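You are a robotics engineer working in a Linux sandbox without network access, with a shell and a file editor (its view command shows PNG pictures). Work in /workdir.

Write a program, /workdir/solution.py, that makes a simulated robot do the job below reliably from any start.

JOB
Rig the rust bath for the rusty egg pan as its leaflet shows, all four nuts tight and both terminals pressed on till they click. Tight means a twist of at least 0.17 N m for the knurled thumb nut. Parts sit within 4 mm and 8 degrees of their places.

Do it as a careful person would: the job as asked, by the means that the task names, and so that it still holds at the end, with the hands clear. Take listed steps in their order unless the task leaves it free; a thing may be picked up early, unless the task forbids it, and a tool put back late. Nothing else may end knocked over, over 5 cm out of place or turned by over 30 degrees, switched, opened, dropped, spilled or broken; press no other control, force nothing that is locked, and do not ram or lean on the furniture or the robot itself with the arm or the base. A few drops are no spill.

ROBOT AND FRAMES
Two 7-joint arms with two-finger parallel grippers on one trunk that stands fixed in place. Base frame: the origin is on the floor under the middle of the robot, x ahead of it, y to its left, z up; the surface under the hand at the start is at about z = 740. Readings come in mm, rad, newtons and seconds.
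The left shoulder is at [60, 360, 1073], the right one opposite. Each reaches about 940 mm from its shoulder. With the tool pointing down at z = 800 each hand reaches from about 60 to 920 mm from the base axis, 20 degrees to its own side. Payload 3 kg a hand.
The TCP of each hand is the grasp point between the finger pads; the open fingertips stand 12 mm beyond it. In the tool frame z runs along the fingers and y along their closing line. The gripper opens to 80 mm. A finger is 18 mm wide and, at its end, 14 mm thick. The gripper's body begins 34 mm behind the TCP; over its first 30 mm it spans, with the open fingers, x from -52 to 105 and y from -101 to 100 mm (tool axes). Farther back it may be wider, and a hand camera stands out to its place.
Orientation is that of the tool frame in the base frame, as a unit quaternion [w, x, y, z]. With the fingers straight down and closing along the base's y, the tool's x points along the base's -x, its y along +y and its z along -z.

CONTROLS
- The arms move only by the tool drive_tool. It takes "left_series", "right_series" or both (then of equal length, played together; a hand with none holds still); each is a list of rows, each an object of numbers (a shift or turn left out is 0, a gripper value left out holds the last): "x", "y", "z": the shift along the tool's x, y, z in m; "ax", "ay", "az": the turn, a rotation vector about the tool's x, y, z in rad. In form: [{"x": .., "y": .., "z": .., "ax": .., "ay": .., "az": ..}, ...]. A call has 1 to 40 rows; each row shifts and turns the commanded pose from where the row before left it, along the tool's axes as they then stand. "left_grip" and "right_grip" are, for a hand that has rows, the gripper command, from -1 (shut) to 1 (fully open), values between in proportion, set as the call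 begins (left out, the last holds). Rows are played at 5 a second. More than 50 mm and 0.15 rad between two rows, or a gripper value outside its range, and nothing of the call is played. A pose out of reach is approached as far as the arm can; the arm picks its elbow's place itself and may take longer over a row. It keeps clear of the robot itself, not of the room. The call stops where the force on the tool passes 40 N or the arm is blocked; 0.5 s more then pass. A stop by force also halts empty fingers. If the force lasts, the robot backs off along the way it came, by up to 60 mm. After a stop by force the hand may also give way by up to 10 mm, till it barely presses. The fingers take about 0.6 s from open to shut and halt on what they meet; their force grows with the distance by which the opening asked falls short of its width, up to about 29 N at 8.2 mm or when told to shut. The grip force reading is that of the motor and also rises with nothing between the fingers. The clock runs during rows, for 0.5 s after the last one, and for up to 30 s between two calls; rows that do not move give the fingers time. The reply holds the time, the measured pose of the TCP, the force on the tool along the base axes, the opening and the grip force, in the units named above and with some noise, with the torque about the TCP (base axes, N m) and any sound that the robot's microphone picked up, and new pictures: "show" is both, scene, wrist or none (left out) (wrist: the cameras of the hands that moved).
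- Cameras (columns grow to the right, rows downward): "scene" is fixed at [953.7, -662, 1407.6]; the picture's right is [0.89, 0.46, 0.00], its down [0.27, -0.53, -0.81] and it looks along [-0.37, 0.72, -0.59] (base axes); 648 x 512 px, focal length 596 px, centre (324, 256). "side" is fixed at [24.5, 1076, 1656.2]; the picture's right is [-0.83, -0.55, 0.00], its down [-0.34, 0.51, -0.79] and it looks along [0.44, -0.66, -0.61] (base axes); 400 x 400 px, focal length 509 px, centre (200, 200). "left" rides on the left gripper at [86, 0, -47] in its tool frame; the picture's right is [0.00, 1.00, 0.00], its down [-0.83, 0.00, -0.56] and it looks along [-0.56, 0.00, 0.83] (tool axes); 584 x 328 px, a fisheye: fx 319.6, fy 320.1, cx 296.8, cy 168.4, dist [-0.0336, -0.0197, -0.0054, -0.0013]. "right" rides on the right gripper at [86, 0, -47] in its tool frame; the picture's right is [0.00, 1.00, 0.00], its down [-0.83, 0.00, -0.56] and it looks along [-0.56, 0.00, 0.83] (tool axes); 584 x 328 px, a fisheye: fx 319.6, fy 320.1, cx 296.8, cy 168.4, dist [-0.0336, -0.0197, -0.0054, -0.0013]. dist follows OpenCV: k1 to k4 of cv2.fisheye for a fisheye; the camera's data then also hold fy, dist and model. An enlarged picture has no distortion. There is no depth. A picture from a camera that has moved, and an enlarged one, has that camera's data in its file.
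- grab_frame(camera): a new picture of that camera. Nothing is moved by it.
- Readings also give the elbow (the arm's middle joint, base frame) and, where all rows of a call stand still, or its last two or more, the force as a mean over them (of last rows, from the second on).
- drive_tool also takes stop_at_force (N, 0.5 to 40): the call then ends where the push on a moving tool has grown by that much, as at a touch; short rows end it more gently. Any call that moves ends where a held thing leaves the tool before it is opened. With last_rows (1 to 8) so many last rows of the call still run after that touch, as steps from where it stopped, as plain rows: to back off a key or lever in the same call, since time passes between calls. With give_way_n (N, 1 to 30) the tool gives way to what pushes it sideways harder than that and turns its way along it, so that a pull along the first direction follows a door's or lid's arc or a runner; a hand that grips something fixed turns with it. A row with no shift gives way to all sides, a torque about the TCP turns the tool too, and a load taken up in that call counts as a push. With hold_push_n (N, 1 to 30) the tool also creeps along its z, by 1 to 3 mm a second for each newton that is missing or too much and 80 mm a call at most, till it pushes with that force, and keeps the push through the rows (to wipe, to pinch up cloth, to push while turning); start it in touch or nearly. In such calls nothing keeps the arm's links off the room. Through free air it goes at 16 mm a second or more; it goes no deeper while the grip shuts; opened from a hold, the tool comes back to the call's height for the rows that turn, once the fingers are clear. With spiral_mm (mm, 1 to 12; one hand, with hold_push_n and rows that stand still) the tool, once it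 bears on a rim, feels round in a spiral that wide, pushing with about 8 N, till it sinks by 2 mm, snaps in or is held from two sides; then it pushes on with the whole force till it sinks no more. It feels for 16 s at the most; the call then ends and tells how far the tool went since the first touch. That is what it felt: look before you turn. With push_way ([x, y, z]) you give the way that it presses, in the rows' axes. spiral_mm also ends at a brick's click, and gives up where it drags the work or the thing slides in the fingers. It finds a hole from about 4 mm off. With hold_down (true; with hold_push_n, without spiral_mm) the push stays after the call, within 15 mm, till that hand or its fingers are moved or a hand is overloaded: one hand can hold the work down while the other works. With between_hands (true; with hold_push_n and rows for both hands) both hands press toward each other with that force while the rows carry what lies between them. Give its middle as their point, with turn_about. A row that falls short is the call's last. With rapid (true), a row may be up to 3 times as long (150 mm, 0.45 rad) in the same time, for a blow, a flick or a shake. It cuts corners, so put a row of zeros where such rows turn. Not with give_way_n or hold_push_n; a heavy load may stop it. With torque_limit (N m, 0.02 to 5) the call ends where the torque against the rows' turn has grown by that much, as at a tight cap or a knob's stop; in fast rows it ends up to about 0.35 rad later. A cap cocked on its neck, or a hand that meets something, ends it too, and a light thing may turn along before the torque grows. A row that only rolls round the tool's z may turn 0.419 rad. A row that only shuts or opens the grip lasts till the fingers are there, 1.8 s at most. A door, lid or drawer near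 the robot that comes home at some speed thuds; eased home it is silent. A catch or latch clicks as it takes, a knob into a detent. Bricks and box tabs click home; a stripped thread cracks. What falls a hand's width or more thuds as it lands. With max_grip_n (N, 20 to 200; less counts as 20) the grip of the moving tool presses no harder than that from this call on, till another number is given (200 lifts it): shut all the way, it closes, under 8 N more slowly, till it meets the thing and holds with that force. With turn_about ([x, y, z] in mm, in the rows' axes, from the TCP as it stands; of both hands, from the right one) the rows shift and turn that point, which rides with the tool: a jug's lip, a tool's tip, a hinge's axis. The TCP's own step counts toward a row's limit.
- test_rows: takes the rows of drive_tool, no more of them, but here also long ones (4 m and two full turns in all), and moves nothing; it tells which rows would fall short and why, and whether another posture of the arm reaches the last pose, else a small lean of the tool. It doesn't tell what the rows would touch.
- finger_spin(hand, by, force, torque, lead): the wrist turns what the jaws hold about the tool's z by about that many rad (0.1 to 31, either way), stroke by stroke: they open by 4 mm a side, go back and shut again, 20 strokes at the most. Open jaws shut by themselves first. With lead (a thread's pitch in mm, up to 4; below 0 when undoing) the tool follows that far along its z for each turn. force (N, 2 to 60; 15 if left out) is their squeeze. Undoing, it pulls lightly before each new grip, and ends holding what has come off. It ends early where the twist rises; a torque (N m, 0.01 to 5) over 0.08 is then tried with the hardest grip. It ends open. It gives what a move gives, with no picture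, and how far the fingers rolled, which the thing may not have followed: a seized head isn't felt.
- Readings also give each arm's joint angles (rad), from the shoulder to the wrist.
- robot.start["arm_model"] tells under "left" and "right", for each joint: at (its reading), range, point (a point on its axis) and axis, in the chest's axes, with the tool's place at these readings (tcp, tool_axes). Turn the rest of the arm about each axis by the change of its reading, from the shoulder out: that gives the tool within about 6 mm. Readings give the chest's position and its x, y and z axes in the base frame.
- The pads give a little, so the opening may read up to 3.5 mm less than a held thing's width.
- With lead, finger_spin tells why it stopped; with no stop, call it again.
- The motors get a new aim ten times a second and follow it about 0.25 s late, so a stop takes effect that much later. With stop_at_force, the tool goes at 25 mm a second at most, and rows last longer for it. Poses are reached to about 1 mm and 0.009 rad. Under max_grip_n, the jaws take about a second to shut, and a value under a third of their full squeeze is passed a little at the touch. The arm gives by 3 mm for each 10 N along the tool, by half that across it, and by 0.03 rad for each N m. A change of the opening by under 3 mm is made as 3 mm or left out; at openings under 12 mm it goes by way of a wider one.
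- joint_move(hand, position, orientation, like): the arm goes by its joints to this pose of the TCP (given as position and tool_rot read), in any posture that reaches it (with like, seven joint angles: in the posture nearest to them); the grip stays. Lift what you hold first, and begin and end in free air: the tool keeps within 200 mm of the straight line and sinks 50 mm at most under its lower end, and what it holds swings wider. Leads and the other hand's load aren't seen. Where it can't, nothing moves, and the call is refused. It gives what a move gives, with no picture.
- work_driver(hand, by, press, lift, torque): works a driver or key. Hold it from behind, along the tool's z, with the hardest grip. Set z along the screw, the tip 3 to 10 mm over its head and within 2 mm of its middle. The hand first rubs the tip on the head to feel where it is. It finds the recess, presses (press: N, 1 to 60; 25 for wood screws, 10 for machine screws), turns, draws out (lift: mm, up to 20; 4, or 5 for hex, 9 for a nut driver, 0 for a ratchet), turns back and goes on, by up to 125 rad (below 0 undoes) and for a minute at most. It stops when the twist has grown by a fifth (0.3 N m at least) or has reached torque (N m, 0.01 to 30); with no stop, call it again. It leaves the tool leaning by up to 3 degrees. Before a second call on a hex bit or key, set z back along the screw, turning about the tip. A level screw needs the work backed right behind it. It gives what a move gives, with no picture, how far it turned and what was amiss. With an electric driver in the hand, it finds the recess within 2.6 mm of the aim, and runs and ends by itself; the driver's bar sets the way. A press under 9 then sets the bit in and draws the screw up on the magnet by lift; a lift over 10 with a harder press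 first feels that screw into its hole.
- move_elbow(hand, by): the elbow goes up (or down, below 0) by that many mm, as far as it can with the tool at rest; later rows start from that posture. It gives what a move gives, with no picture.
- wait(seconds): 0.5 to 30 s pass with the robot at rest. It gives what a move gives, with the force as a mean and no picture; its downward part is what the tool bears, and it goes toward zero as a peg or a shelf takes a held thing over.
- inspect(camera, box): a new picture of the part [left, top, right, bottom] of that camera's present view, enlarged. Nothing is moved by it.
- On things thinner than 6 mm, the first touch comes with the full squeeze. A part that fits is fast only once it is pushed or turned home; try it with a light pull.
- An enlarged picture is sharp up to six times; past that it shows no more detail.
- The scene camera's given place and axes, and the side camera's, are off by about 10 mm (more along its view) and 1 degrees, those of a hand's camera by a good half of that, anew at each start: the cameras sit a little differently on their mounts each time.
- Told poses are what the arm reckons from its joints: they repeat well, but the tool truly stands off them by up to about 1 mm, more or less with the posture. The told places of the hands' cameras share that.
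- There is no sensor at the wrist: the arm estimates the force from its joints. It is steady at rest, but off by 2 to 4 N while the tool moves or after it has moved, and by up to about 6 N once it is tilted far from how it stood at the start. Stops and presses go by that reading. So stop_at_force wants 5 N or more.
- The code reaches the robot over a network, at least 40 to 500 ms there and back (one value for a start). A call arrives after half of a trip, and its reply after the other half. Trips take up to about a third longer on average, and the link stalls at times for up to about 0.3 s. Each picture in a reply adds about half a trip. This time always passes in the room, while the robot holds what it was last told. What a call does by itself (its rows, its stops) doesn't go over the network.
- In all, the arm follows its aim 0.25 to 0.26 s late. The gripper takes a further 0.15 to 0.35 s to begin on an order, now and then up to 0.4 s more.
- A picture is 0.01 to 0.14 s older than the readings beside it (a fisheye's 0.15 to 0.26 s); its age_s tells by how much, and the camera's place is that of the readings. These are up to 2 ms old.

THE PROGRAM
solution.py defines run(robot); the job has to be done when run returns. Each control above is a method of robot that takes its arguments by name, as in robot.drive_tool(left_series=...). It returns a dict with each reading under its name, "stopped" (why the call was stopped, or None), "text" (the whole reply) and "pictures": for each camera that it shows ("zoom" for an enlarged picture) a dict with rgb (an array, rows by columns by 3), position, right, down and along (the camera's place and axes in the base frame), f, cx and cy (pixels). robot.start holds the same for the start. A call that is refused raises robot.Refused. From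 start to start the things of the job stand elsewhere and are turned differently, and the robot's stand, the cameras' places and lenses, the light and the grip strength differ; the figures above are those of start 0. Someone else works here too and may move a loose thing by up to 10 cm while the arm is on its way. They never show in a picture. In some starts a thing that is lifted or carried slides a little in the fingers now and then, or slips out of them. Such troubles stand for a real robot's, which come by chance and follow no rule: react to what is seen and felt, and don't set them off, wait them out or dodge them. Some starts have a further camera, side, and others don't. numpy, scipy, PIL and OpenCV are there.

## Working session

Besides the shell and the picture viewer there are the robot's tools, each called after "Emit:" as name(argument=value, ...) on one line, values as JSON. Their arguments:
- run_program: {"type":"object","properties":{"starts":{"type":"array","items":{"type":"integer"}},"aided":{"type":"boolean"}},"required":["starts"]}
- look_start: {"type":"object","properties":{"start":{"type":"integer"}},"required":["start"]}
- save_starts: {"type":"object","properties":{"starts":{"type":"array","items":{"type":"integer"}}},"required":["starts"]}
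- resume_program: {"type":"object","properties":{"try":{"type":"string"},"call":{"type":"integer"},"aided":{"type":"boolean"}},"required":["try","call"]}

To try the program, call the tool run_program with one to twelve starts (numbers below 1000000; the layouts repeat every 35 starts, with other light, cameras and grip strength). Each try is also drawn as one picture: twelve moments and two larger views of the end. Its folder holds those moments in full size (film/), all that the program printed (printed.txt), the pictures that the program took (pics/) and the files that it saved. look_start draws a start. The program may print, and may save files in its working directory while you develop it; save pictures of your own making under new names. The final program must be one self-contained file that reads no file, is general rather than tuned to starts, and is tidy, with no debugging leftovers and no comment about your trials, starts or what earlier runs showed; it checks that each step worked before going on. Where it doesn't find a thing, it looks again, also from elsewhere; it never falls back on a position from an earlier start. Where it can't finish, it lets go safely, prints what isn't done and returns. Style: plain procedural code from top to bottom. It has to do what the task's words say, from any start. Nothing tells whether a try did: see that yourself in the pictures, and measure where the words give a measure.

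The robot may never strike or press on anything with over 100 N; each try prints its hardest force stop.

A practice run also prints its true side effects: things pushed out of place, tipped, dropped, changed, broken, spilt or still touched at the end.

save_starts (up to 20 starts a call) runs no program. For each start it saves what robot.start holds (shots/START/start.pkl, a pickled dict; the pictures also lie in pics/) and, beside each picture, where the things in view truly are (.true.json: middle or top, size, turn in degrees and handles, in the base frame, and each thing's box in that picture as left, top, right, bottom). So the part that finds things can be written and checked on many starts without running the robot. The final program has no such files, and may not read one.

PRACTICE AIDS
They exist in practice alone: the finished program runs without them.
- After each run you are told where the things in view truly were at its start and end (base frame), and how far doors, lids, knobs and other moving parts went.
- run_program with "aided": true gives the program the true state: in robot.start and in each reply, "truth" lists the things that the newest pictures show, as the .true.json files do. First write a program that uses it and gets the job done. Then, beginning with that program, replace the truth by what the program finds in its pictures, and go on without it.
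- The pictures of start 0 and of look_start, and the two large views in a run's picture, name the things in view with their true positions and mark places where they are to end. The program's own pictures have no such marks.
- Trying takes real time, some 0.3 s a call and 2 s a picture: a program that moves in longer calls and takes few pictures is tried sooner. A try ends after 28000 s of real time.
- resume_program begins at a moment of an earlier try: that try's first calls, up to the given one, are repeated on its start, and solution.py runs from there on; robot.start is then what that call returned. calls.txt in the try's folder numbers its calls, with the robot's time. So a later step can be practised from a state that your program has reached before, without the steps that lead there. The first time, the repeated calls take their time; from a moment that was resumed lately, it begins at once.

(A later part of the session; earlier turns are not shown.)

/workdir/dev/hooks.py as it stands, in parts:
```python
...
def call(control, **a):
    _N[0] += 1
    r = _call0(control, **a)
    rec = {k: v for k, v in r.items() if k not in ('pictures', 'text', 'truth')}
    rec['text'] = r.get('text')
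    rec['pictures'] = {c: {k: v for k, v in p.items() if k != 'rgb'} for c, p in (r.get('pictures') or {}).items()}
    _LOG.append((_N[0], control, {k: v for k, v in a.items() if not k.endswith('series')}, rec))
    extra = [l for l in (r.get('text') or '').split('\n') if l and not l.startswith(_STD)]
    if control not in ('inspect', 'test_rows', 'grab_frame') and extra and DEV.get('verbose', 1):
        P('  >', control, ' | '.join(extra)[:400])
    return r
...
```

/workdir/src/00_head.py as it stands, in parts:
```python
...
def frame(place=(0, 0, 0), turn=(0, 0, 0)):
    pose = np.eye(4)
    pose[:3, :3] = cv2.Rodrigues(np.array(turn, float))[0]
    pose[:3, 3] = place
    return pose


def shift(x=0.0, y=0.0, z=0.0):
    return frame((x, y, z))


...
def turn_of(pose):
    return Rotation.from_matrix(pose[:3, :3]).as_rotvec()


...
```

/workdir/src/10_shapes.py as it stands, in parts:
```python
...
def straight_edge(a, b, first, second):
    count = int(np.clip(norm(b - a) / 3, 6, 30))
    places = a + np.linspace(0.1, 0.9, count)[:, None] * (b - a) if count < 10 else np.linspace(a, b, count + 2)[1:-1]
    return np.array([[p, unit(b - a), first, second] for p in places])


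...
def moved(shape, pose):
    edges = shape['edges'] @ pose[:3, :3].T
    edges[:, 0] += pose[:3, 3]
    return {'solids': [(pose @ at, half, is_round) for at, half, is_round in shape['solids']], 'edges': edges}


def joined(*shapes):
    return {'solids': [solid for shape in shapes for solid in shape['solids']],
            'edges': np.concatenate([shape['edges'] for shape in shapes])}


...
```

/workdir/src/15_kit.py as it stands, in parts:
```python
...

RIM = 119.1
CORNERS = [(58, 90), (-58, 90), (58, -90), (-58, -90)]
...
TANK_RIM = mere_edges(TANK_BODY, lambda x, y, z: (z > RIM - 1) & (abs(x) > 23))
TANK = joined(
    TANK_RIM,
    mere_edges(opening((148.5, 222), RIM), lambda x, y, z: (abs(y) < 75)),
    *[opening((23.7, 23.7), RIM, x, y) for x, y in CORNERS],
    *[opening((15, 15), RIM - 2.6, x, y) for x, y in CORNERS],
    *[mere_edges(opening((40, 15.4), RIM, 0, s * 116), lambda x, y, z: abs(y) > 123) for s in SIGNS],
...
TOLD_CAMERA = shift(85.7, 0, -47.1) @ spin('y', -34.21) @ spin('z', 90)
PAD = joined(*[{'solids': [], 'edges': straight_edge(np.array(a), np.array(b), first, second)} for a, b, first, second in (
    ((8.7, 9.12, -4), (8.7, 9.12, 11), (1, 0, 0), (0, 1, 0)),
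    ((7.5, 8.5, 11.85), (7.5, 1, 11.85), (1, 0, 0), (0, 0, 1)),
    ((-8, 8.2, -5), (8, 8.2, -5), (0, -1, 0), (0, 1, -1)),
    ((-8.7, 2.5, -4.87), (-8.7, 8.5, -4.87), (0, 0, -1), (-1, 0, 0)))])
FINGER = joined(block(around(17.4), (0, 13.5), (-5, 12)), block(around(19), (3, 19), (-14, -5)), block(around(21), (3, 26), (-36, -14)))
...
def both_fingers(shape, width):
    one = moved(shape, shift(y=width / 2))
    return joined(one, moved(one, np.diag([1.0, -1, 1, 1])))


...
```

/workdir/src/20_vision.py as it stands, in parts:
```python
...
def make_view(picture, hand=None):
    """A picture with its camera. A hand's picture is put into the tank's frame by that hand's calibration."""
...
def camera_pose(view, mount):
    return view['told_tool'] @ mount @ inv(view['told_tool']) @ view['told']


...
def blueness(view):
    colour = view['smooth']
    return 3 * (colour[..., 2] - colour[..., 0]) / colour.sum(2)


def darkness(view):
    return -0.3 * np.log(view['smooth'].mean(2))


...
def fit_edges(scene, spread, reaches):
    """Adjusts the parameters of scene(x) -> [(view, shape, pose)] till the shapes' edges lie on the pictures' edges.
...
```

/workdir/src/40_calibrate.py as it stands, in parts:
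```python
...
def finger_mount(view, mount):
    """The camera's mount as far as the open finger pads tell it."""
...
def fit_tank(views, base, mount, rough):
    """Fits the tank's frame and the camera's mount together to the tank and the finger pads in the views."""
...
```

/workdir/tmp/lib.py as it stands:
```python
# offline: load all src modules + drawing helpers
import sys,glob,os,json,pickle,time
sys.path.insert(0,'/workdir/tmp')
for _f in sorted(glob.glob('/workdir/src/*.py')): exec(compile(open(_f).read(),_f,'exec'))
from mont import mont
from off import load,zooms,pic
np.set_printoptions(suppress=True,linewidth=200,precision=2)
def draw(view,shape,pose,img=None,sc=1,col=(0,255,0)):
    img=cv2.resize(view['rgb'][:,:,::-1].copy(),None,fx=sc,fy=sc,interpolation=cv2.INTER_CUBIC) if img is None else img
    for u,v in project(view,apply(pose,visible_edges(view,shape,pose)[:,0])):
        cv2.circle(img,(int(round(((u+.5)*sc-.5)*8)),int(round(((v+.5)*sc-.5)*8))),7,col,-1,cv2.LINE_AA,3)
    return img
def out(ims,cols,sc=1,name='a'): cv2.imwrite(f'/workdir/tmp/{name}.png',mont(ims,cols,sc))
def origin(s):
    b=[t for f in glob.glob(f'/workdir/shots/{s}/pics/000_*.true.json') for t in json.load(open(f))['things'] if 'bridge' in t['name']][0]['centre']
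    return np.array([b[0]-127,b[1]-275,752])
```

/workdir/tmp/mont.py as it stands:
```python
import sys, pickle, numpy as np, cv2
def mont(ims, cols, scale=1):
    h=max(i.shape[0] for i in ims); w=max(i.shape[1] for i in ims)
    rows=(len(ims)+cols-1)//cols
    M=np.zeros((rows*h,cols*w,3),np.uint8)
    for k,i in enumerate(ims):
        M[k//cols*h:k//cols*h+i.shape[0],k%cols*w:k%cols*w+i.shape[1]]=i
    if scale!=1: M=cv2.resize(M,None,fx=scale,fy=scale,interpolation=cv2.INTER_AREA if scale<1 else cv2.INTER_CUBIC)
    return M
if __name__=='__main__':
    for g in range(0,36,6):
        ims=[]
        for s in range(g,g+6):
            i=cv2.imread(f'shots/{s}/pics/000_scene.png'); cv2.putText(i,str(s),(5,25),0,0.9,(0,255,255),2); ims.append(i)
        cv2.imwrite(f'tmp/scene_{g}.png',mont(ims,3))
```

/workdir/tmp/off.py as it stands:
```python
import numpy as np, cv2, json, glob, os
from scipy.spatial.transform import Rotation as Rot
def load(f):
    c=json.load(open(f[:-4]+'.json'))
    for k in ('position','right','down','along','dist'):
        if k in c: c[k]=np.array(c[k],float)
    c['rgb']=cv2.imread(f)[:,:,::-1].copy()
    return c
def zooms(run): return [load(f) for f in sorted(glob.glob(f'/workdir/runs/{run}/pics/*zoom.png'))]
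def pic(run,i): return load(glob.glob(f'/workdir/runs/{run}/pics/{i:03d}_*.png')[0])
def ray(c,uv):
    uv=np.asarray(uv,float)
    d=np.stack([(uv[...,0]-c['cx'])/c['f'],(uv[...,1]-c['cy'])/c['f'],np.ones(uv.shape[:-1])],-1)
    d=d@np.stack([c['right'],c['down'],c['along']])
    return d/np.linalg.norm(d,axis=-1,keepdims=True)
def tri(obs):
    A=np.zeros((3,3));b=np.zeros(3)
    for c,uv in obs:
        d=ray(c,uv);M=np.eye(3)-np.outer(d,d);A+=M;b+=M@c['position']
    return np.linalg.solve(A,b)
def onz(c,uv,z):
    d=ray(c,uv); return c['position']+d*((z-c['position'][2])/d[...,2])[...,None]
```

Emit:
run_program(starts=[2])

```text
start 2: the program ran to its end; ended at 182 s after 107 calls; force stops 0; side effects: none; picture: runs/010_start2/film.png
truly, at the start (base frame, mm): plastic screen middle [658.0, 105.0, 814.0], turned -90.0 degrees; plastic screen middle [713.0, 105.0, 814.0], turned -90.0 degrees; steel anode middle [545.0, -80.0, 825.0], turned -90.0 degrees; steel anode middle [545.0, -135.0, 825.0], turned -90.0 degrees; steel anode middle [545.0, -190.0, 825.0], turned -90.0 degrees; steel anode middle [545.0, -245.0, 825.0], turned -90.0 degrees; rusty egg pan middle [650.0, -120.0, 840.0], turned -90.0 degrees; wooden bridge middle [637.0, 380.0, 772.0], turned -90.0 degrees; short copper link middle [430.0, 380.0, 767.0], turned -90.0 degrees; short copper link middle [478.0, 380.0, 767.0], turned -90.0 degrees; long copper link middle [526.0, 380.0, 767.0], turned -90.0 degrees; copper terminal link middle [574.0, 380.0, 775.0], turned -90.0 degrees; stem thermometer middle [696.0, -120.0, 764.0], turned 23.0 degrees; knurled thumb nut middle [651.0, -284.0, 760.0], turned 114.0 degrees; knurled thumb nut middle [511.0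, -113.0, 760.0], turned 2.0 degrees; knurled thumb nut middle [601.0, -130.0, 760.0], turned -31.0 degrees
truly, at the end (base frame, mm): plastic screen middle [477.0, 105.0, 828.0], turned -90.0 degrees; plastic screen middle [543.0, 105.0, 828.0], turned -90.0 degrees; steel anode middle [567.0, 195.0, 839.0], turned -90.0 degrees; steel anode middle [545.0, -135.0, 825.0], turned -90.0 degrees; steel anode middle [545.0, -190.0, 825.0], turned -90.0 degrees; steel anode middle [545.0, -245.0, 825.0], turned -90.0 degrees; rusty egg pan middle [510.0, 105.0, 854.0], turned -90.0 degrees; wooden bridge middle [637.0, 380.0, 772.0], turned -90.0 degrees; short copper link middle [430.0, 380.0, 767.0], turned -90.0 degrees; short copper link middle [478.0, 380.0, 767.0], turned -90.0 degrees; long copper link middle [526.0, 380.0, 767.0], turned -90.0 degrees; copper terminal link middle [574.0, 380.0, 775.0], turned -90.0 degrees; stem thermometer middle [696.0, -120.0, 764.0], turned 23.0 degrees; knurled thumb nut middle [651.0, -284.0, 760.0], turned 114.0 degrees; knurled thumb nut middle [511.0, -113.0, 760.0], turned 2.0 degrees; knurled thumb nut middle [601.0, -130.0, 760.0], turned -31.0 degrees
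w a turn about the tool's z of: [5.411, -0.873]
[80] open [ 0.7 -0.3  0. ]
[81]   > drive_tool left joints allow a turn about the tool's z of: [5.585, -0.873]
[82]   > drive_tool left joints allow a turn about the tool's z of: [3.84, -2.269]
[83] screen found [205.7  -1.2  -0.1] [-0.1 -1.9 -0.1] 0.76
[84]   > drive_tool left joints allow a turn about the tool's z of: [5.411, -0.698]
[85]   > drive_tool left joints allow a turn about the tool's z of: [5.411, -0.698]
[86]   > drive_tool left joints allow a turn about the tool's z of: [5.411, -0.698]
[87]   > drive_tool left joints allow a turn about the tool's z of: [5.236, -0.698]
[88]   > drive_tool left joints allow a turn about the tool's z of: [5.411, -0.698]
[89]   > drive_tool left joints allow a turn about the tool's z of: [5.411, -0.698]
[89] at [ 0.5  0.1 -0.6] [-0.2 -0.1  0.1] [ 0.9 -0.4 -0.9]
[90]   > drive_tool left joints allow a turn about the tool's z of: [5.411, -0.698]
[90] grip 3.0 35.5 [ 3.1 -0.3  0.3] [ 0.4 -0.2 -0.4] [0.5 0.2 0.1]
[91]   > drive_tool left joints allow a turn about the tool's z of: [5.411, -0.698]
[92]   > drive_tool left joints allow a turn about the tool's z of: [5.585, -0.873]
[93]   > drive_tool left joints allow a turn about the tool's z of: [5.585, -0.873]
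[94]   > drive_tool left joints allow a turn about the tool's z of: [5.585, -0.873]
[95]   > drive_tool left joints allow a turn about the tool's z of: [5.585, -0.873]
[96]   > drive_tool left joints allow a turn about the tool's z of: [5.585, -0.873]
[98] screen inhand 1 [-0.1 -0.  -0.2] [ 0.1 -0.2 -0. ] 0.41
[98] screen inhand 1 [-1.8  0.   1.7] [ 0.2  0.  -0.4] 0.89
[98] screen inhand 2 [-1.5 -0.   1.7] [ 0.2  0.1 -0.2] 0.7
[99]   > drive_tool left joints allow a turn about the tool's z of: [5.411, -0.873] | stopped in row 25 (left hand): the force on the tool changed by as much as was asked; the commanded pose now lies on the row's line, as far along as the tool got
[99] screen down False [32.8  0.3 14. ] [-0.  -0.2  0.2] [-0.6 -0.3  1.4]
[100]   > drive_tool left joints allow a turn about the tool's z of: [5.411, -0.873]
[100] open [ 0.   0.1 -0.5]
[101]   > drive_tool left joints allow a turn about the tool's z of: [5.411, -0.873]
[102]   > drive_tool left joints allow a turn about the tool's z of: [3.84, -2.269]
[104]   > drive_tool left joints allow a turn about the tool's z of: [3.142, -3.316]
[106]   > drive_tool left joints allow a turn about the tool's z of: [4.712, -1.571]
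[107] end; cpu 3.4 t 181.5
```

```bash
cd /workdir; ls runs/010_start2 | head -40; grep -v "joints allow a turn about the tool's z of: [^|]*$" runs/010_start2/printed.txt | cut -c1-220
cat > tmp/ov.py <<'EOF'
# usage: ov.py run cols scale [from to | pattern]   montage of overlays -> tmp/a.png
import sys,glob,os,cv2; sys.path.insert(0,'/workdir/tmp')
from mont import mont
run=sorted(glob.glob('/workdir/runs/'+('*' if sys.argv[1]=='last' else sys.argv[1]+'*')))[-1]
fs=sorted(glob.glob(run+'/**/ov_*.jpg',recursive=True))
if len(sys.argv)>5: fs=[f for f in fs if int(sys.argv[4])<=int(os.path.basename(f).split('_')[1])<=int(sys.argv[5])]
elif len(sys.argv)>4: fs=[f for f in fs if str(int(os.path.basename(f).split('_')[1])) in sys.argv[4].split(',')]
cv2.imwrite('/workdir/tmp/a.png',mont([cv2.imread(f) for f in fs],int(sys.argv[2]),float(sys.argv[3]))); print(run,len(fs))
EOF
python3 tmp/ov.py 010 4 0.8
```

```text
calls.txt
film
film.png
log.pkl
ov_0021_001_0.jpg
ov_0036_002_0.jpg
ov_0036_002_1.jpg
ov_0041_003_0.jpg
ov_0056_004_0.jpg
ov_0056_004_1.jpg
ov_0063_005_0.jpg
ov_0078_006_0.jpg
ov_0078_006_1.jpg
ov_0083_007_0.jpg
ov_0098_008_0.jpg
ov_0098_008_1.jpg
pics
printed.txt
solution.py
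state_tank.pkl
[18] left [510.7 105.  751.8] [0.  0.  0.5] [ 2.5  4.7 -6.6] [ 0.4 -0.  -0.7]
[18] right [510.5 103.9 751.8] [0.  0.  0.4] [ 5.2  0.  -1.8] [ 0.2  0.2 -0.1]
[18] === checkpoint tank t 34.7
[21] pan found [ 139.7 -225.2    3. ] [-0.3 -0.4  0.4] 0.37
[27] at [-0.8 -0.3 -0.6] [-0.1 -0.1 -0.1] [-2.6 -1.5  0.6]
[28] grip 16.8 35.8 [-2.1 -1.9  0.2] [-0.3 -0.2 -0.6] [-0.1 -0.1 -0.1]
[36] pan inhand 1 [-0.1 -0.  -0.9] [0.1 0.4 0.1] 0.44
[36] pan inhand 1 [0.6 0.  1.2] [-0.  -0.4  0. ] 0.64
[36] pan inhand 2 [-1.   0.1  0.9] [-0.   0.5  0.1] 0.45
[37]   > drive_tool right joints allow a turn about the tool's z of: [1.396, -4.887] | stopped in row 15 (right hand): the force on the tool changed by as much as was asked; the commanded pose now lies on the row's line,
[37] pan down False [-1.   1.  17.4] [0.1 0.3 0.1] [-1. -1. -3.]
[38] open [-2.4 -1.7 -0.9]
[41] anode found [  34.9 -184.6   -0. ] [-0.1 -1.  -0.1] 0.65
[47] at [-0.1 -0.1 -0.1] [ 0.2 -0.1 -0.1] [-1.9 -2.2 -1. ]
[48] grip 14.0 34.8 [-2.4 -2.  -0.7] [-0.1 -0.2 -0.2] [-0.3 -0.3 -0.1]
[56] anode inhand 1 [-0.1 -0.1  0.2] [ 0.1 -0.2 -0. ] 0.74
[56] anode inhand 1 [-0.8  0.   1. ] [-0.   0.4  0. ] 0.79
[56] anode inhand 2 [-0.9 -0.2  1.3] [ 0.1  0.4 -0. ] 0.75
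[57]   > drive_tool right joints allow a turn about the tool's z of: [1.396, -4.887] | stopped in row 26 (right hand): the force on the tool changed by as much as was asked; the commanded pose now lies on the row's line,
[57] anode down False [57.6 90.9 14.4] [0.1 0.2 0.1] [-1.4 -0.7 -2.3]
[58] open [-1.2 -2.4  1.1]
[63] screen found [149.2  -0.1   0.1] [ 0.2 -0.5 -0.5] 0.49
[69] at [-0.3  0.3 -0. ] [-0.2  0.1  0.1] [ 0.7 -0.5  0.2]
[70] grip 3.0 35.1 [1.4 0.3 0.7] [-0.3  0.3  0.8] [-0.   0.2  0.1]
[78] screen inhand 1 [ 0.  -0.1 -0.3] [ 0.1 -0.   0.1] 0.44
[78] screen inhand 1 [-0.9  0.1  0.9] [ 0.3 -0.  -0.5] 0.98
[78] screen inhand 2 [-0.2 -0.1  1.1] [ 0.2  0.2 -0.2] 0.74
[79]   > drive_tool left joints allow a turn about the tool's z of: [5.411, -0.873] | stopped in row 26 (left hand): the force on the tool changed by as much as was asked; the commanded pose now lies on the row's line, a
[79] screen down False [-32.9   0.6  12.9] [-0.  -0.2 -0.5] [0.3 0.  0.7]
[80] open [ 0.7 -0.3  0. ]
[83] screen found [205.7  -1.2  -0.1] [-0.1 -1.9 -0.1] 0.76
[89] at [ 0.5  0.1 -0.6] [-0.2 -0.1  0.1] [ 0.9 -0.4 -0.9]
[90] grip 3.0 35.5 [ 3.1 -0.3  0.3] [ 0.4 -0.2 -0.4] [0.5 0.2 0.1]
[98] screen inhand 1 [-0.1 -0.  -0.2] [ 0.1 -0.2 -0. ] 0.41
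[98] screen inhand 1 [-1.8  0.   1.7] [ 0.2  0.  -0.4] 0.89
[98] screen inhand 2 [-1.5 -0.   1.7] [ 0.2  0.1 -0.2] 0.7
[99]   > drive_tool left joints allow a turn about the tool's z of: [5.411, -0.873] | stopped in row 25 (left hand): the force on the tool changed by as much as was asked; the commanded pose now lies on the row's line, a
[99] screen down False [32.8  0.3 14. ] [-0.  -0.2  0.2] [-0.6 -0.3  1.4]
[100] open [ 0.   0.1 -0.5]
[107] end; cpu 3.4 t 181.5
/workdir/runs/010_start2 12
```

View /workdir/tmp/a.png

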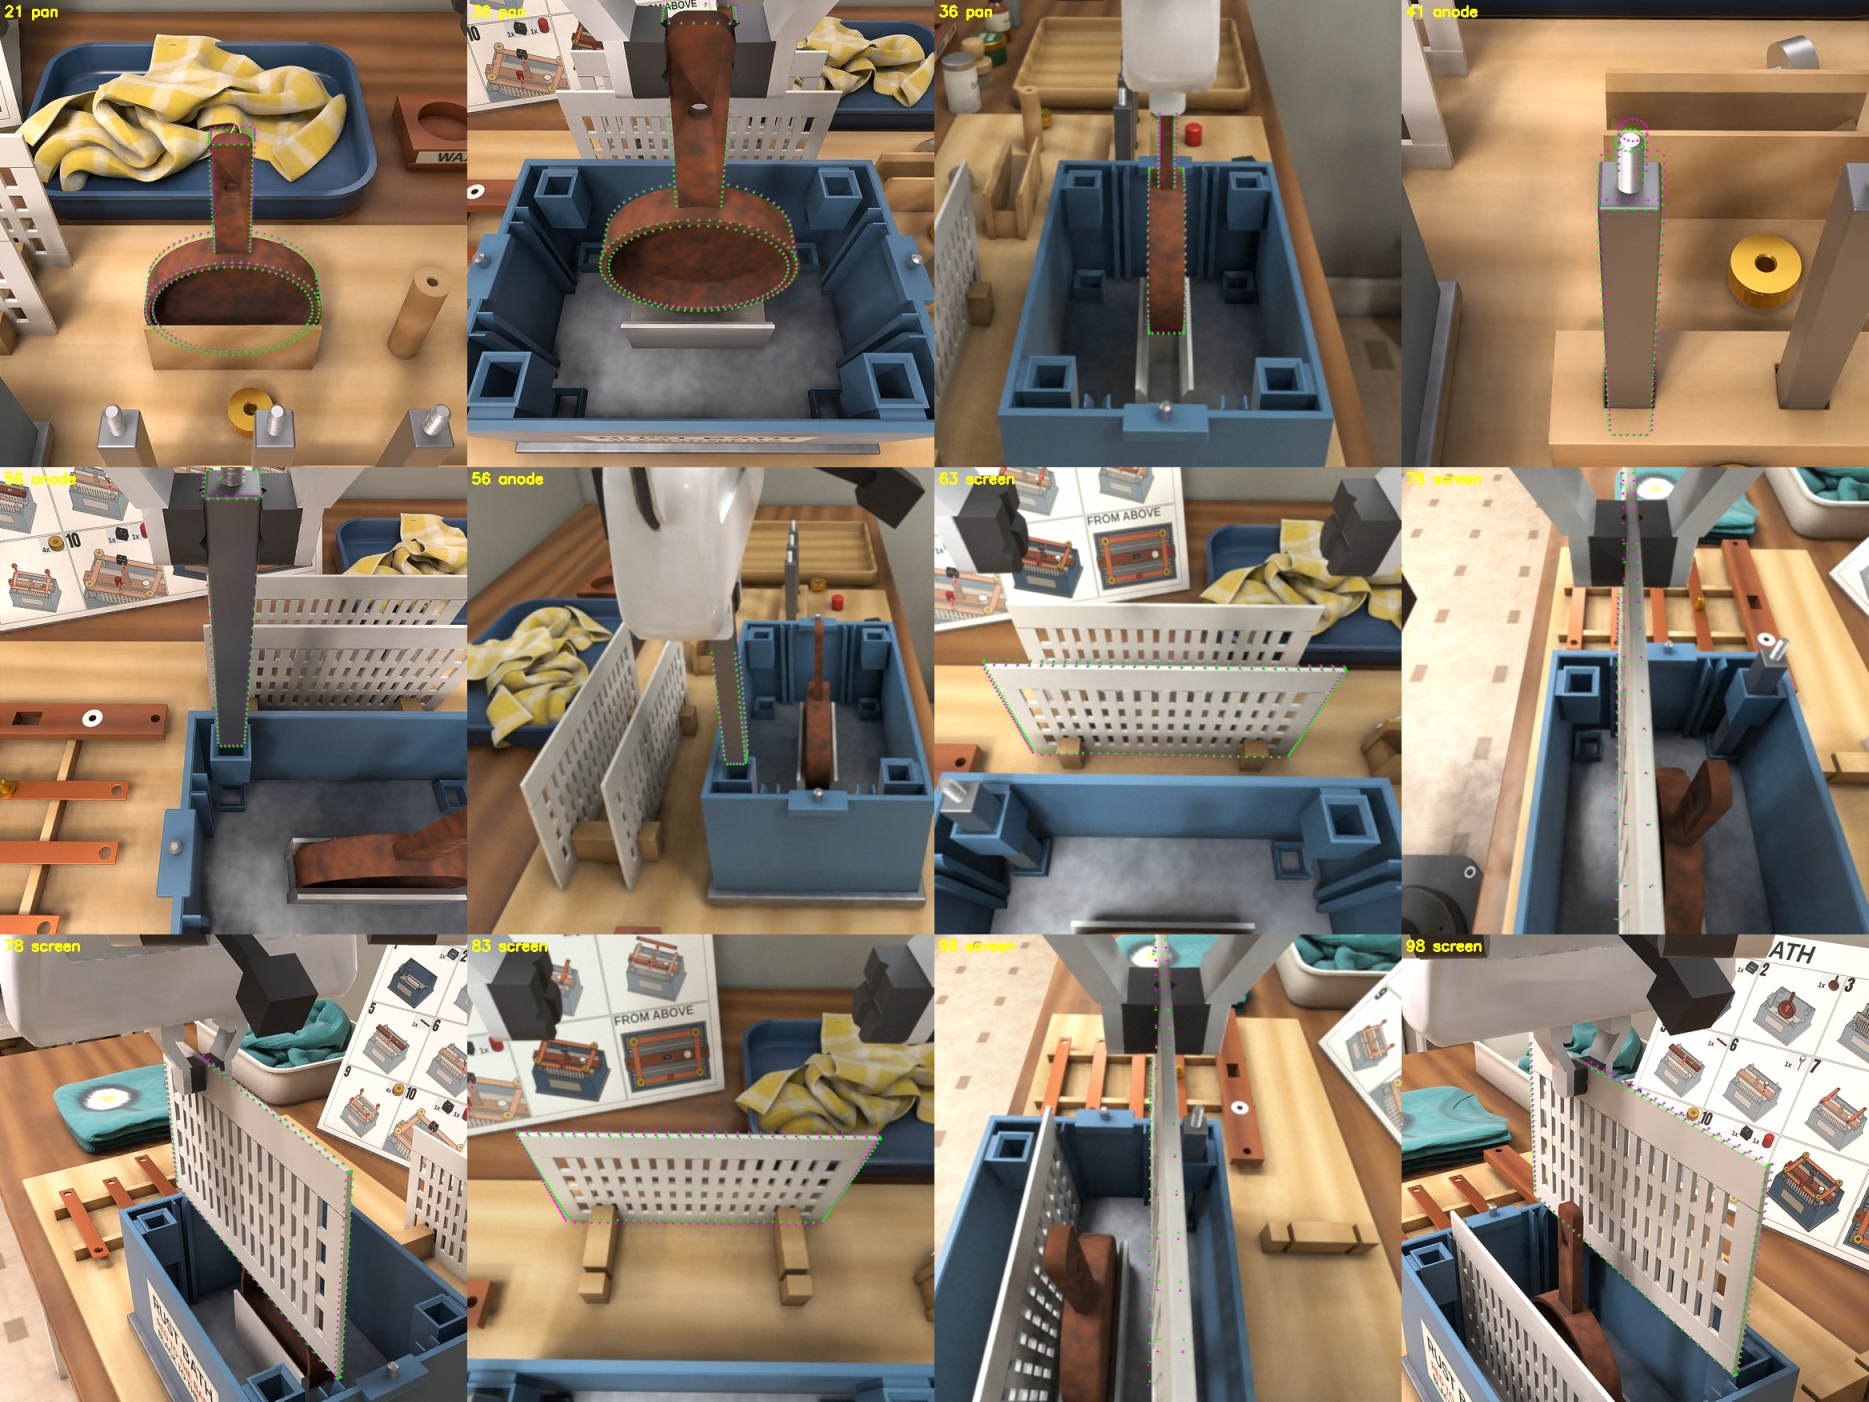

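```bash
cd /workdir; sed -i "s/if l and not l.startswith(_STD)\]/if l and not l.startswith(_STD) and 'joints allow' not in l]/" dev/hooks.py
cat > tmp/t2.py <<'EOF'
exec(open('/workdir/tmp/lib.py').read())
def sets():
    for s in range(12):
        Z=zooms(f'009_start{s}')
        for hand,zz in (('right',Z[:4]),('left',Z[8:])):
            V=[make_view(c) for c in zz]
            for v in V: v['told_tool']=v['told']@inv(TOLD_CAMERA)
            yield s,hand,V
if __name__=='__main__':
  G=[];ims=[]
  for s,hand,V in sets():
    O=frame(origin(s))
    m0=finger_mount(V[0],np.eye(4))
    b,m,q0=fit_tank(V,O@shift(3,-3,2),m0,True)
    b,m,q=fit_tank(V,b,m,False)
    e=np.r_[(inv(O)@b)[:3,3],turn_of(b)[2]*1000];G.append(e)
    print(s,hand[0],e,round(q0,2),round(q,2),m0[:3,3],m[:3,3],turn_of(m)*1000)
    if s in (2,5,10):
        v=dict(V[1],pose=camera_pose(V[1],m),cue=0)
        ims.append(draw(v,both_fingers(PAD,80),v['told_tool'],sc=3)[::-1,::-1][:480])
  print(np.mean(G,0),np.std(G,0)); out(ims[::2],1)
EOF
python3 tmp/t2.py
```

```text
0 r [ 0.54  0.49  1.21 -8.96] 0.69 0.72 [ 4.06  0.36 -0.27] [1.24 2.15 1.46] [-3.29 -2.69 -0.76]
0 l [0.33 1.01 1.08 1.05] 0.74 0.79 [-1.39 -4.28 -2.74] [-0.77 -4.74 -3.42] [ 5.41  5.6  -2.43]
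1 r [ 0.84  0.1  -0.47 -3.11] 0.83 0.78 [1.19 5.29 0.62] [-2.1   7.25  3.28] [ 1.98 -0.16  9.24]
1 l [ 1.96  1.32 -1.33 -2.05] 0.7 0.68 [ 1.7  -2.05 -6.13] [  9.89   2.38 -10.02] [-1.22 -7.02 -4.34]
2 r [ 0.72 -0.46 -0.13 -2.65] 0.73 0.74 [ 4.74 -0.05 -2.09] [ 4.75  0.12 -2.18] [1.89 5.19 6.31]
2 l [ 0.91  0.11 -0.46  1.45] 0.52 0.76 [-5.46 -0.24 -0.5 ] [ 2.1   4.78 -7.  ] [ 5.45  1.26 -6.01]
3 r [ 0.16 -1.05  0.2  -4.13] 0.85 0.82 [-0.97  0.26  5.31] [-3.83 -1.58  7.3 ] [ 2.05 -7.55  1.32]
3 l [-0.73 -1.12 -0.31  1.24] 0.77 0.83 [-4.47 -1.97 -0.32] [ 4.13  2.43 -3.85] [ 9.84 -3.76 -3.06]
4 r [-0.66 -1.02  0.87 -1.54] 0.76 0.85 [2.45 5.59 0.21] [-0.47  3.01  2.12] [-1.26 -5.88  5.47]
4 l [ 0.9   0.06  0.11 -2.05] 0.69 0.78 [-1.64 -2.13 -6.99] [-2.13 -2.25 -7.05] [-0.55  6.94  7.41]
5 r [-0.1   0.39  0.08 -1.01] 0.76 0.8 [-1.44  1.66 -2.38] [-1.65  1.33 -2.39] [-7.38  1.36 -5.2 ]
5 l [0.37 0.95 0.21 2.65] 0.79 0.77 [-4.38 -6.77  1.49] [-6.6  -4.63  2.5 ] [-0.15 -5.38 -2.7 ]
6 r [-0.26 -0.38 -0.1   0.39] 0.73 0.83 [ 3.11  0.74 -5.48] [ 3.08  0.81 -5.5 ] [2.89 2.08 0.44]
6 l [-0.44 -0.8   0.33  5.9 ] 0.85 0.82 [-0.46 -4.65  0.42] [-4.17 -7.24  3.13] [ 7.43 -2.21 -5.54]
7 r [0.44 0.36 0.88 0.15] 0.6 0.59 [ 0.56 -0.56 -5.75] [ 4.69  1.97 -9.16] [10.07 -5.36 -6.43]
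7 l [0.28 1.25 0.29 4.57] 0.74 0.81 [-5.17 -2.   -0.26] [-5.09 -2.08 -0.27] [-1.25  3.68  0.27]
8 r [ 0.64 -0.26 -0.07 -2.05] 0.75 0.78 [-0.89 -1.16 -5.77] [  4.59  -7.11 -10.93] [-9.01  1.49 -6.65]
8 l [ 2.22  1.33 -0.22  4.38] 0.79 0.75 [ 2.97 -0.41 -4.74] [ 2.89 -0.71 -4.6 ] [ -8.31   3.9  -12.63]
9 r [-0.48  0.06  0.03  1.6 ] 0.71 0.71 [-0.36 -0.76 -7.52] [-4.64  5.6  -5.13] [ -6.96 -10.95  -5.89]
9 l [-0.31 -0.93  0.03 -0.24] 0.76 0.76 [ 2.12 -0.39 -3.69] [ 1.71 -0.42 -3.69] [ -0.95   0.   -11.32]
10 r [ 0.47 -0.33 -0.03 -1.02] 0.63 0.63 [ 0.43 -3.41 -5.71] [ 2.72 -4.59 -6.84] [ 0.9  -0.57  7.11]
10 l [ 3.15 -0.62 -3.23 -1.24] 0.26 0.32 [-6.45 -1.54 -1.73] [-5.04 -0.55 -4.89] [ 0.51 12.08 -2.93]
11 r [-0.06  0.94  0.96 -2.49] 0.68 0.72 [-2.73  1.28 -4.47] [-2.81  1.19 -4.51] [-1.99  0.41 -4.73]
11 l [-1.1   0.4   0.37  1.86] 0.73 0.79 [-6.16  2.22  0.83] [-5.87  2.05  1.22] [-14.06  -1.99  -3.74]
[ 0.41  0.07  0.01 -0.31] [0.95 0.77 0.87 3.09]
```

View /workdir/tmp/a.png

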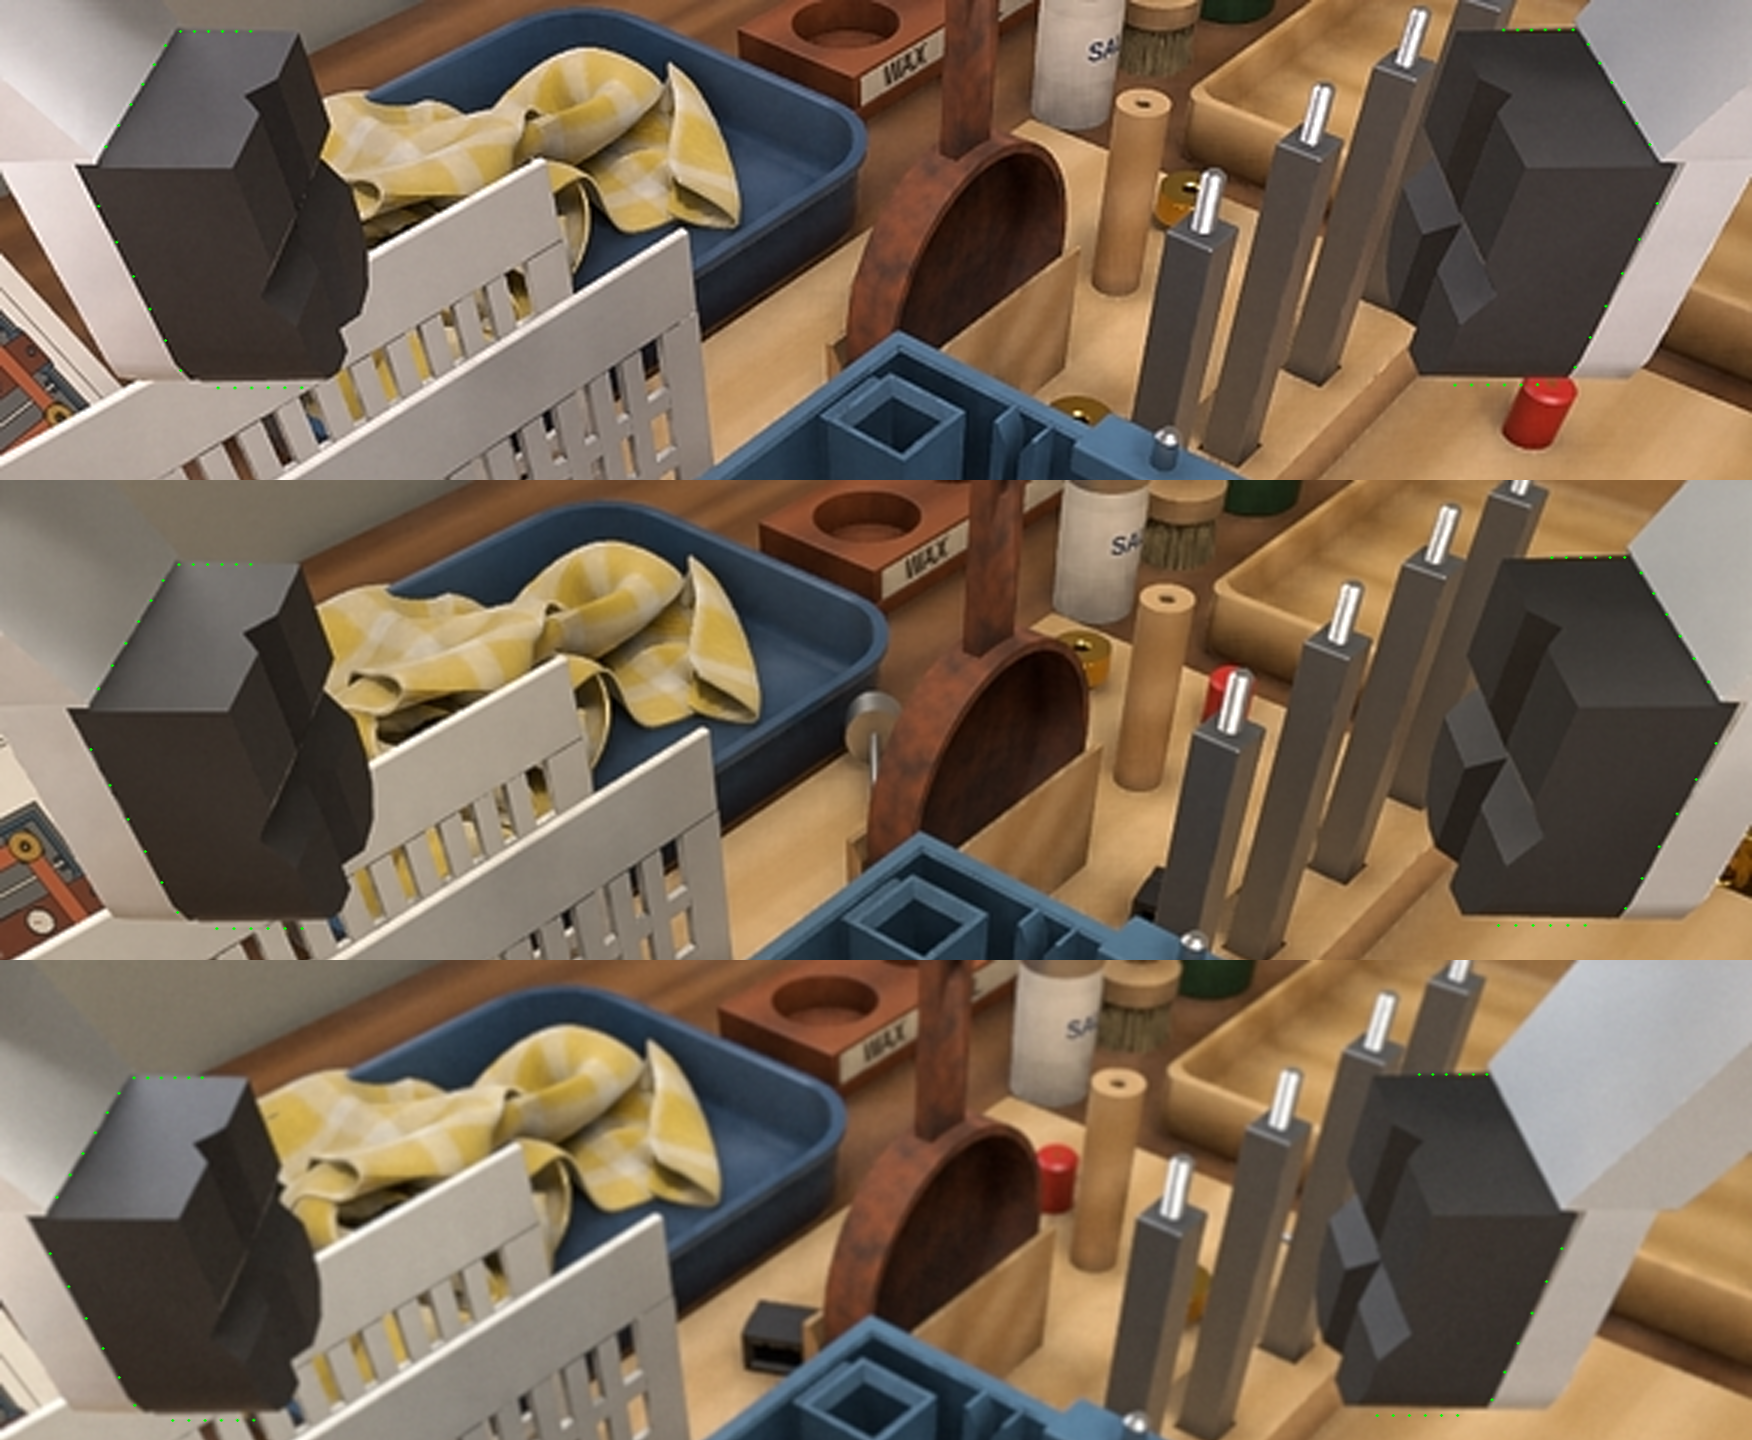

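```bash
cd /workdir; sed -i 's/^RIM = 119.1/RIM = 120.0/' src/15_kit.py
cat > tmp/t3.py <<'EOF'
__name__='x'
exec(open('/workdir/tmp/t2.py').read())
def pad(g):
    y1,z2,y3,z4=g
    return both_fingers(joined(*[{'solids': [], 'edges': straight_edge(np.array(a), np.array(b), f, s)} for a, b, f, s in (
    ((8.7, y1, -4), (8.7, y1, 11), (1, 0, 0), (0, 1, 0)),
    ((8.7, 8.5, z2), (8.7, 1, z2), (1, 0, 0), (0, 0, 1)),
    ((-8, y3, -5), (8, y3, -5), (0, 0, -1), (0, 1, 1)),
    ((-8.7, 2.5, z4), (-8.7, 8.0, z4), (0, 0, -1), (-1, 0, 0)))]),80)
G=[]
for s,hand,V in sets():
    O=frame(origin(s))
    V=[dict(v,blockers=moved(both_fingers(FINGER,80),v['told_tool'])['solids']) for v in V]
    m=np.eye(4)
    for rough in (1,0):
        W=[dict(v,cue=blueness(v)) for v in V] if rough else V
        x,q=fit_edges(lambda x:[(dict(v,pose=camera_pose(v,m@frame(x[:3],x[3:]))),TANK_RIM if rough else TANK,O) for v in W],[6,6,6,.012,.012,.012],(12,8,5,3,2) if rough else (2,1.5,1,1))
        m=m@frame(x[:3],x[3:])
    row=[]
    D=[dict(v,cue=darkness(v),blockers=[],pose=camera_pose(v,m)) for v in V]
    E=pad((9.12,11.3,8.2,-4.87))['edges']; n=len(E)//2
    for side in (0,1):
      for k,(i,j,ax) in enumerate(((0,6,1),(6,12,2),(12,18,1),(18,24,2))):
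        sh={'solids':[],'edges':E[side*n+i:side*n+j]}
        d=np.eye(3)[ax]*(-1 if side and ax==1 else 1)
        x,qq=fit_edges(lambda x:[(v,sh,v['told_tool']@frame(x[0]*d)) for v in D],[2],(2,1.5,1))
        row.append(x[0] if qq>0.4 else np.nan)
    print(s,hand[0],round(q,2),m[:3,3],turn_of(m)*1000,np.array(row)); G.append(row)
G=np.array(G); G=(G[:,:4]+G[:,4:])/2
print(np.nanmean(G,0),np.nanmedian(G,0),np.nanstd(G,0))
EOF
python3 tmp/t3.py
```

```text
0 r 0.55 [1.4  1.88 1.47] [-0.52  1.37 -7.13] [ 0.06 -0.59 -0.43   nan  0.96 -0.56  0.42   nan]
0 l 0.53 [-0.42 -4.83 -2.64] [6.26 3.39 4.48] [ 0.01 -0.24 -1.1   0.73  1.26  0.45 -0.22  1.08]
1 r 0.51 [-2.11  7.16  1.84] [2.88 1.15 6.97] [-0.06 -1.68  0.48   nan   nan   nan   nan   nan]
1 l 0.37 [ 7.93  2.78 -8.08] [ 0.21 -9.76 -6.34] [-0.62 -0.54 -1.51  1.02 -1.34 -0.7    nan  0.8 ]
2 r 0.47 [ 5.59 -0.12 -2.2 ] [-1.16 -1.72  1.91] [ 0.48 -0.45 -0.07  0.15  0.69 -0.48  0.08  0.3 ]
2 l 0.46 [ 3.37  3.82 -6.71] [ 0.45 -6.62 -5.59] [-0.27 -0.28 -1.16  0.64  1.76  0.14  0.29  1.05]
3 r 0.54 [-3.31 -1.55  6.5 ] [-1.33 -7.84 -4.22] [  nan -0.69   nan   nan  0.23 -0.73   nan   nan]
3 l 0.43 [ 4.52 -0.2  -6.14] [ 0.06 -4.09 -5.36] [  nan   nan -0.01   nan   nan   nan   nan   nan]
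4 r 0.51 [-1.29  3.09  1.94] [-1.86 -5.98  3.64] [ 0.27 -1.06  0.29   nan  0.02 -1.12  0.09   nan]
4 l 0.56 [-0.48 -1.88 -6.87] [1.07 0.92 4.61] [ 1.61  0.4   0.06  1.13  0.63  0.17 -0.74  0.88]
5 r 0.76 [-1.07  0.97 -3.19] [-7.2   0.14 -6.21] [ 0.12   nan  0.45 -0.6   0.79 -1.55  1.2  -0.58]
5 l 0.62 [-6.14 -4.71  1.42] [ 0.66 -1.84  0.29] [  nan -1.77   nan -0.88  0.63 -1.66  1.29 -0.87]
6 r 0.72 [ 2.92  1.09 -6.64] [2.54 3.91 0.61] [ 0.19   nan  1.22 -1.21 -0.29   nan  0.85 -1.21]
6 l 0.57 [-4.36 -7.4   3.39] [ 3.8  -6.67 -1.36] [  nan -0.62   nan   nan  0.48 -0.41 -0.28   nan]
7 r 0.56 [ 4.63  2.41 -8.98] [12.26 -3.65 -3.42] [ 0.31 -1.21  0.    0.21 -0.35 -1.16 -0.56  0.14]
7 l 0.51 [-5.59 -3.2  -0.8 ] [-3.71  9.03  6.18] [-1.53   nan -0.37 -1.04  1.12 -1.73  1.56 -0.55]
8 r 0.58 [  6.    -6.21 -10.33] [ -4.27  -7.34 -10.06] [  nan  0.66 -0.01   nan -0.24  0.15 -1.4   0.93]
8 l 0.41 [ 6.6   0.07 -4.2 ] [-6.07 -3.31 -8.82] [  nan   nan  0.13   nan  1.5    nan -1.31   nan]
9 r 0.84 [-6.88  5.85 -7.5 ] [-5.64  3.04 -4.16] [-1.11   nan   nan   nan   nan   nan   nan   nan]
9 l 0.58 [ 1.88 -0.4  -4.88] [ -1.88  -0.13 -12.51] [ 0.22   nan  1.34 -1.15  0.17   nan  1.07 -1.13]
10 r 0.53 [ 2.92 -5.15 -7.68] [-1.82 -3.63  3.81] [-0.21   nan  0.48 -0.88  0.59 -1.89  1.03 -0.72]
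10 l 0.66 [  5.97   6.45 -12.89] [ 2.47 -9.81 -7.7 ] [ 0.85 -1.72  1.06 -0.6   0.1  -1.72  0.49 -0.7 ]
11 r 0.54 [-3.6   2.1  -4.98] [ 6.76  6.05 -4.53] [ 0.34   nan  0.93 -0.6  -1.29   nan  0.02 -1.3 ]
11 l 0.5 [-6.12  1.56 -0.05] [-12.62   2.55  -3.06] [-0.58   nan  0.9  -1.34  0.59   nan   nan -1.42]
[ 0.21 -0.6   0.18 -0.29] [ 0.19 -0.57  0.1  -0.65] [0.49 0.66 0.62 0.84]
```

```bash
cd /workdir; python3 - <<'EOF'
s=open('tmp/t3.py').read()
s=s.replace("TANK_RIM if rough else TANK,O) for v in W],[6,6,6,.012,.012,.012]","TANK_RIM if rough else TANK,O@frame((x[6],x[7],0),(0,0,x[8]))) for v in W],[6,6,6,.012,.012,.012,2,2,.003]")
s=s.replace("m=m@frame(x[:3],x[3:])","m=m@frame(x[:3],x[3:6]); O=O@frame((x[6],x[7],0),(0,0,x[8]))").replace("m@frame(x[:3],x[3:]))","m@frame(x[:3],x[3:6]))")
s=s.replace("[2],(2,1.5,1))","[2],(3,2,1.5,1))").replace("pad((9.12,11.3,8.2,-4.87))","pad((9.12,10.8,8.2,-5.2))")
open('tmp/t3.py','w').write(s)
EOF
python3 tmp/t3.py
```

```text
0 r 0.75 [0.87 2.02 1.17] [ -0.24   1.42 -10.18] [-0.06 -0.67  0.05   nan  0.39 -0.85  0.66   nan]
0 l 0.83 [-1.17 -5.66 -3.39] [ 0.78  7.93 -3.58] [-1.06 -1.03 -0.75 -0.11  1.47 -0.43  1.11  0.39]
1 r 0.75 [-1.58  6.96  1.97] [ 2.47 -0.82  4.97] [ 0.05 -0.61  0.15   nan   nan -0.92   nan   nan]
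1 l 0.75 [ 11.21   3.05 -11.97] [  1.   -10.89  -3.88] [ 1.34 -1.55  2.2  -0.96  0.39 -1.57  1.4  -1.13]
2 r 0.71 [ 5.91 -0.76 -2.64] [-0.31 -0.29  1.31] [ 0.05 -0.09 -0.26  0.24  1.5  -0.26  1.23  0.31]
2 l 0.7 [ 2.52  5.2  -7.77] [ 7.47 -1.69 -5.35] [ 0.57 -1.23  0.84 -0.14 -0.08 -1.38  0.46 -0.41]
3 r 0.88 [-3.82 -2.24  6.31] [ 0.63 -6.13 -4.21] [  nan -0.64   nan   nan  0.6  -0.88   nan   nan]
3 l 0.8 [ 4.38  2.25 -4.94] [ 8.87 -4.79 -2.99] [-0.05 -1.54  0.8  -0.67  0.46 -1.46  1.3  -0.63]
4 r 0.89 [-0.61  3.03  2.  ] [-0.11 -4.95  2.84] [ 0.63  0.08  0.09   nan  0.52 -0.19  0.17   nan]
4 l 0.88 [-1.92 -2.11 -8.07] [0.6  8.01 5.73] [ 0.42 -1.52  1.05 -0.52  0.01 -1.67  0.6  -0.66]
5 r 0.82 [-1.01  1.01 -2.95] [-8.41 -1.22 -5.32] [ 0.18 -0.83  0.29 -0.09  0.8  -0.68  0.83  0.09]
5 l 0.79 [-6.27 -4.76  1.89] [-1.73 -5.96  0.4 ] [  nan -0.99   nan -0.26  0.61 -0.66  0.7  -0.03]
6 r 0.84 [ 3.32  0.77 -6.29] [ 3.56  1.29 -0.71] [ 0.14 -1.19  0.5  -0.3   0.24 -1.41  0.86 -0.44]
6 l 0.9 [-4.37 -7.53  2.39] [ 4.45 -0.14 -0.97] [  nan -1.15   nan   nan  0.61 -0.98  0.95 -0.27]
7 r 0.6 [ 4.55  1.01 -9.4 ] [ 5.54 -5.33 -7.35] [-0.96 -1.36 -0.67 -0.16  0.8  -1.03  0.87  0.22]
7 l 0.83 [-5.16 -2.05 -1.2 ] [-1.69  5.14  2.15] [-0.02 -1.72  1.1  -0.71  0.18 -1.47  0.94 -0.61]
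8 r 0.83 [  5.06  -7.29 -11.67] [-9.23 -0.21 -7.66] [ 0.35 -1.1   0.61 -0.2   0.38 -1.11  0.49 -0.2 ]
8 l 0.7 [ 3.61  0.05 -5.38] [-5.68  1.11 -7.65] [ 1.07 -0.94  1.3  -0.1  -0.22 -0.79 -0.11 -0.15]
9 r 0.91 [-6.42  5.94 -7.21] [-5.76  1.05 -2.82] [-0.75   nan  1.93   nan -1.42   nan   nan   nan]
9 l 0.78 [ 2.1  -0.22 -4.03] [  0.24  -2.74 -10.41] [ 0.45 -0.74  0.48  0.16  0.18 -0.7   0.13  0.08]
10 r 0.64 [ 3.55 -4.8  -7.47] [ 0.21 -3.63  6.7 ] [ 0.44 -0.75  0.48  0.01  0.67 -0.68  0.59  0.1 ]
10 l 0.71 [  6.14   5.32 -12.89] [ -1.77 -10.87  -8.85] [-0.1  -1.21  0.14 -0.37  1.21 -0.95  1.35 -0.12]
11 r 0.77 [-3.38  1.19 -4.53] [-1.58  3.25 -6.03] [-0.34 -1.37 -0.05 -0.06 -0.34 -1.36 -0.   -0.07]
11 l 0.81 [-5.38  2.13  0.9 ] [-13.93  -4.44  -2.91] [ 0.45 -0.62  0.38  0.23  0.49 -0.35  0.31  0.25]
[ 0.26 -0.97  0.57 -0.2 ] [ 0.28 -0.86  0.55 -0.13] [0.41 0.42 0.41 0.35]
```

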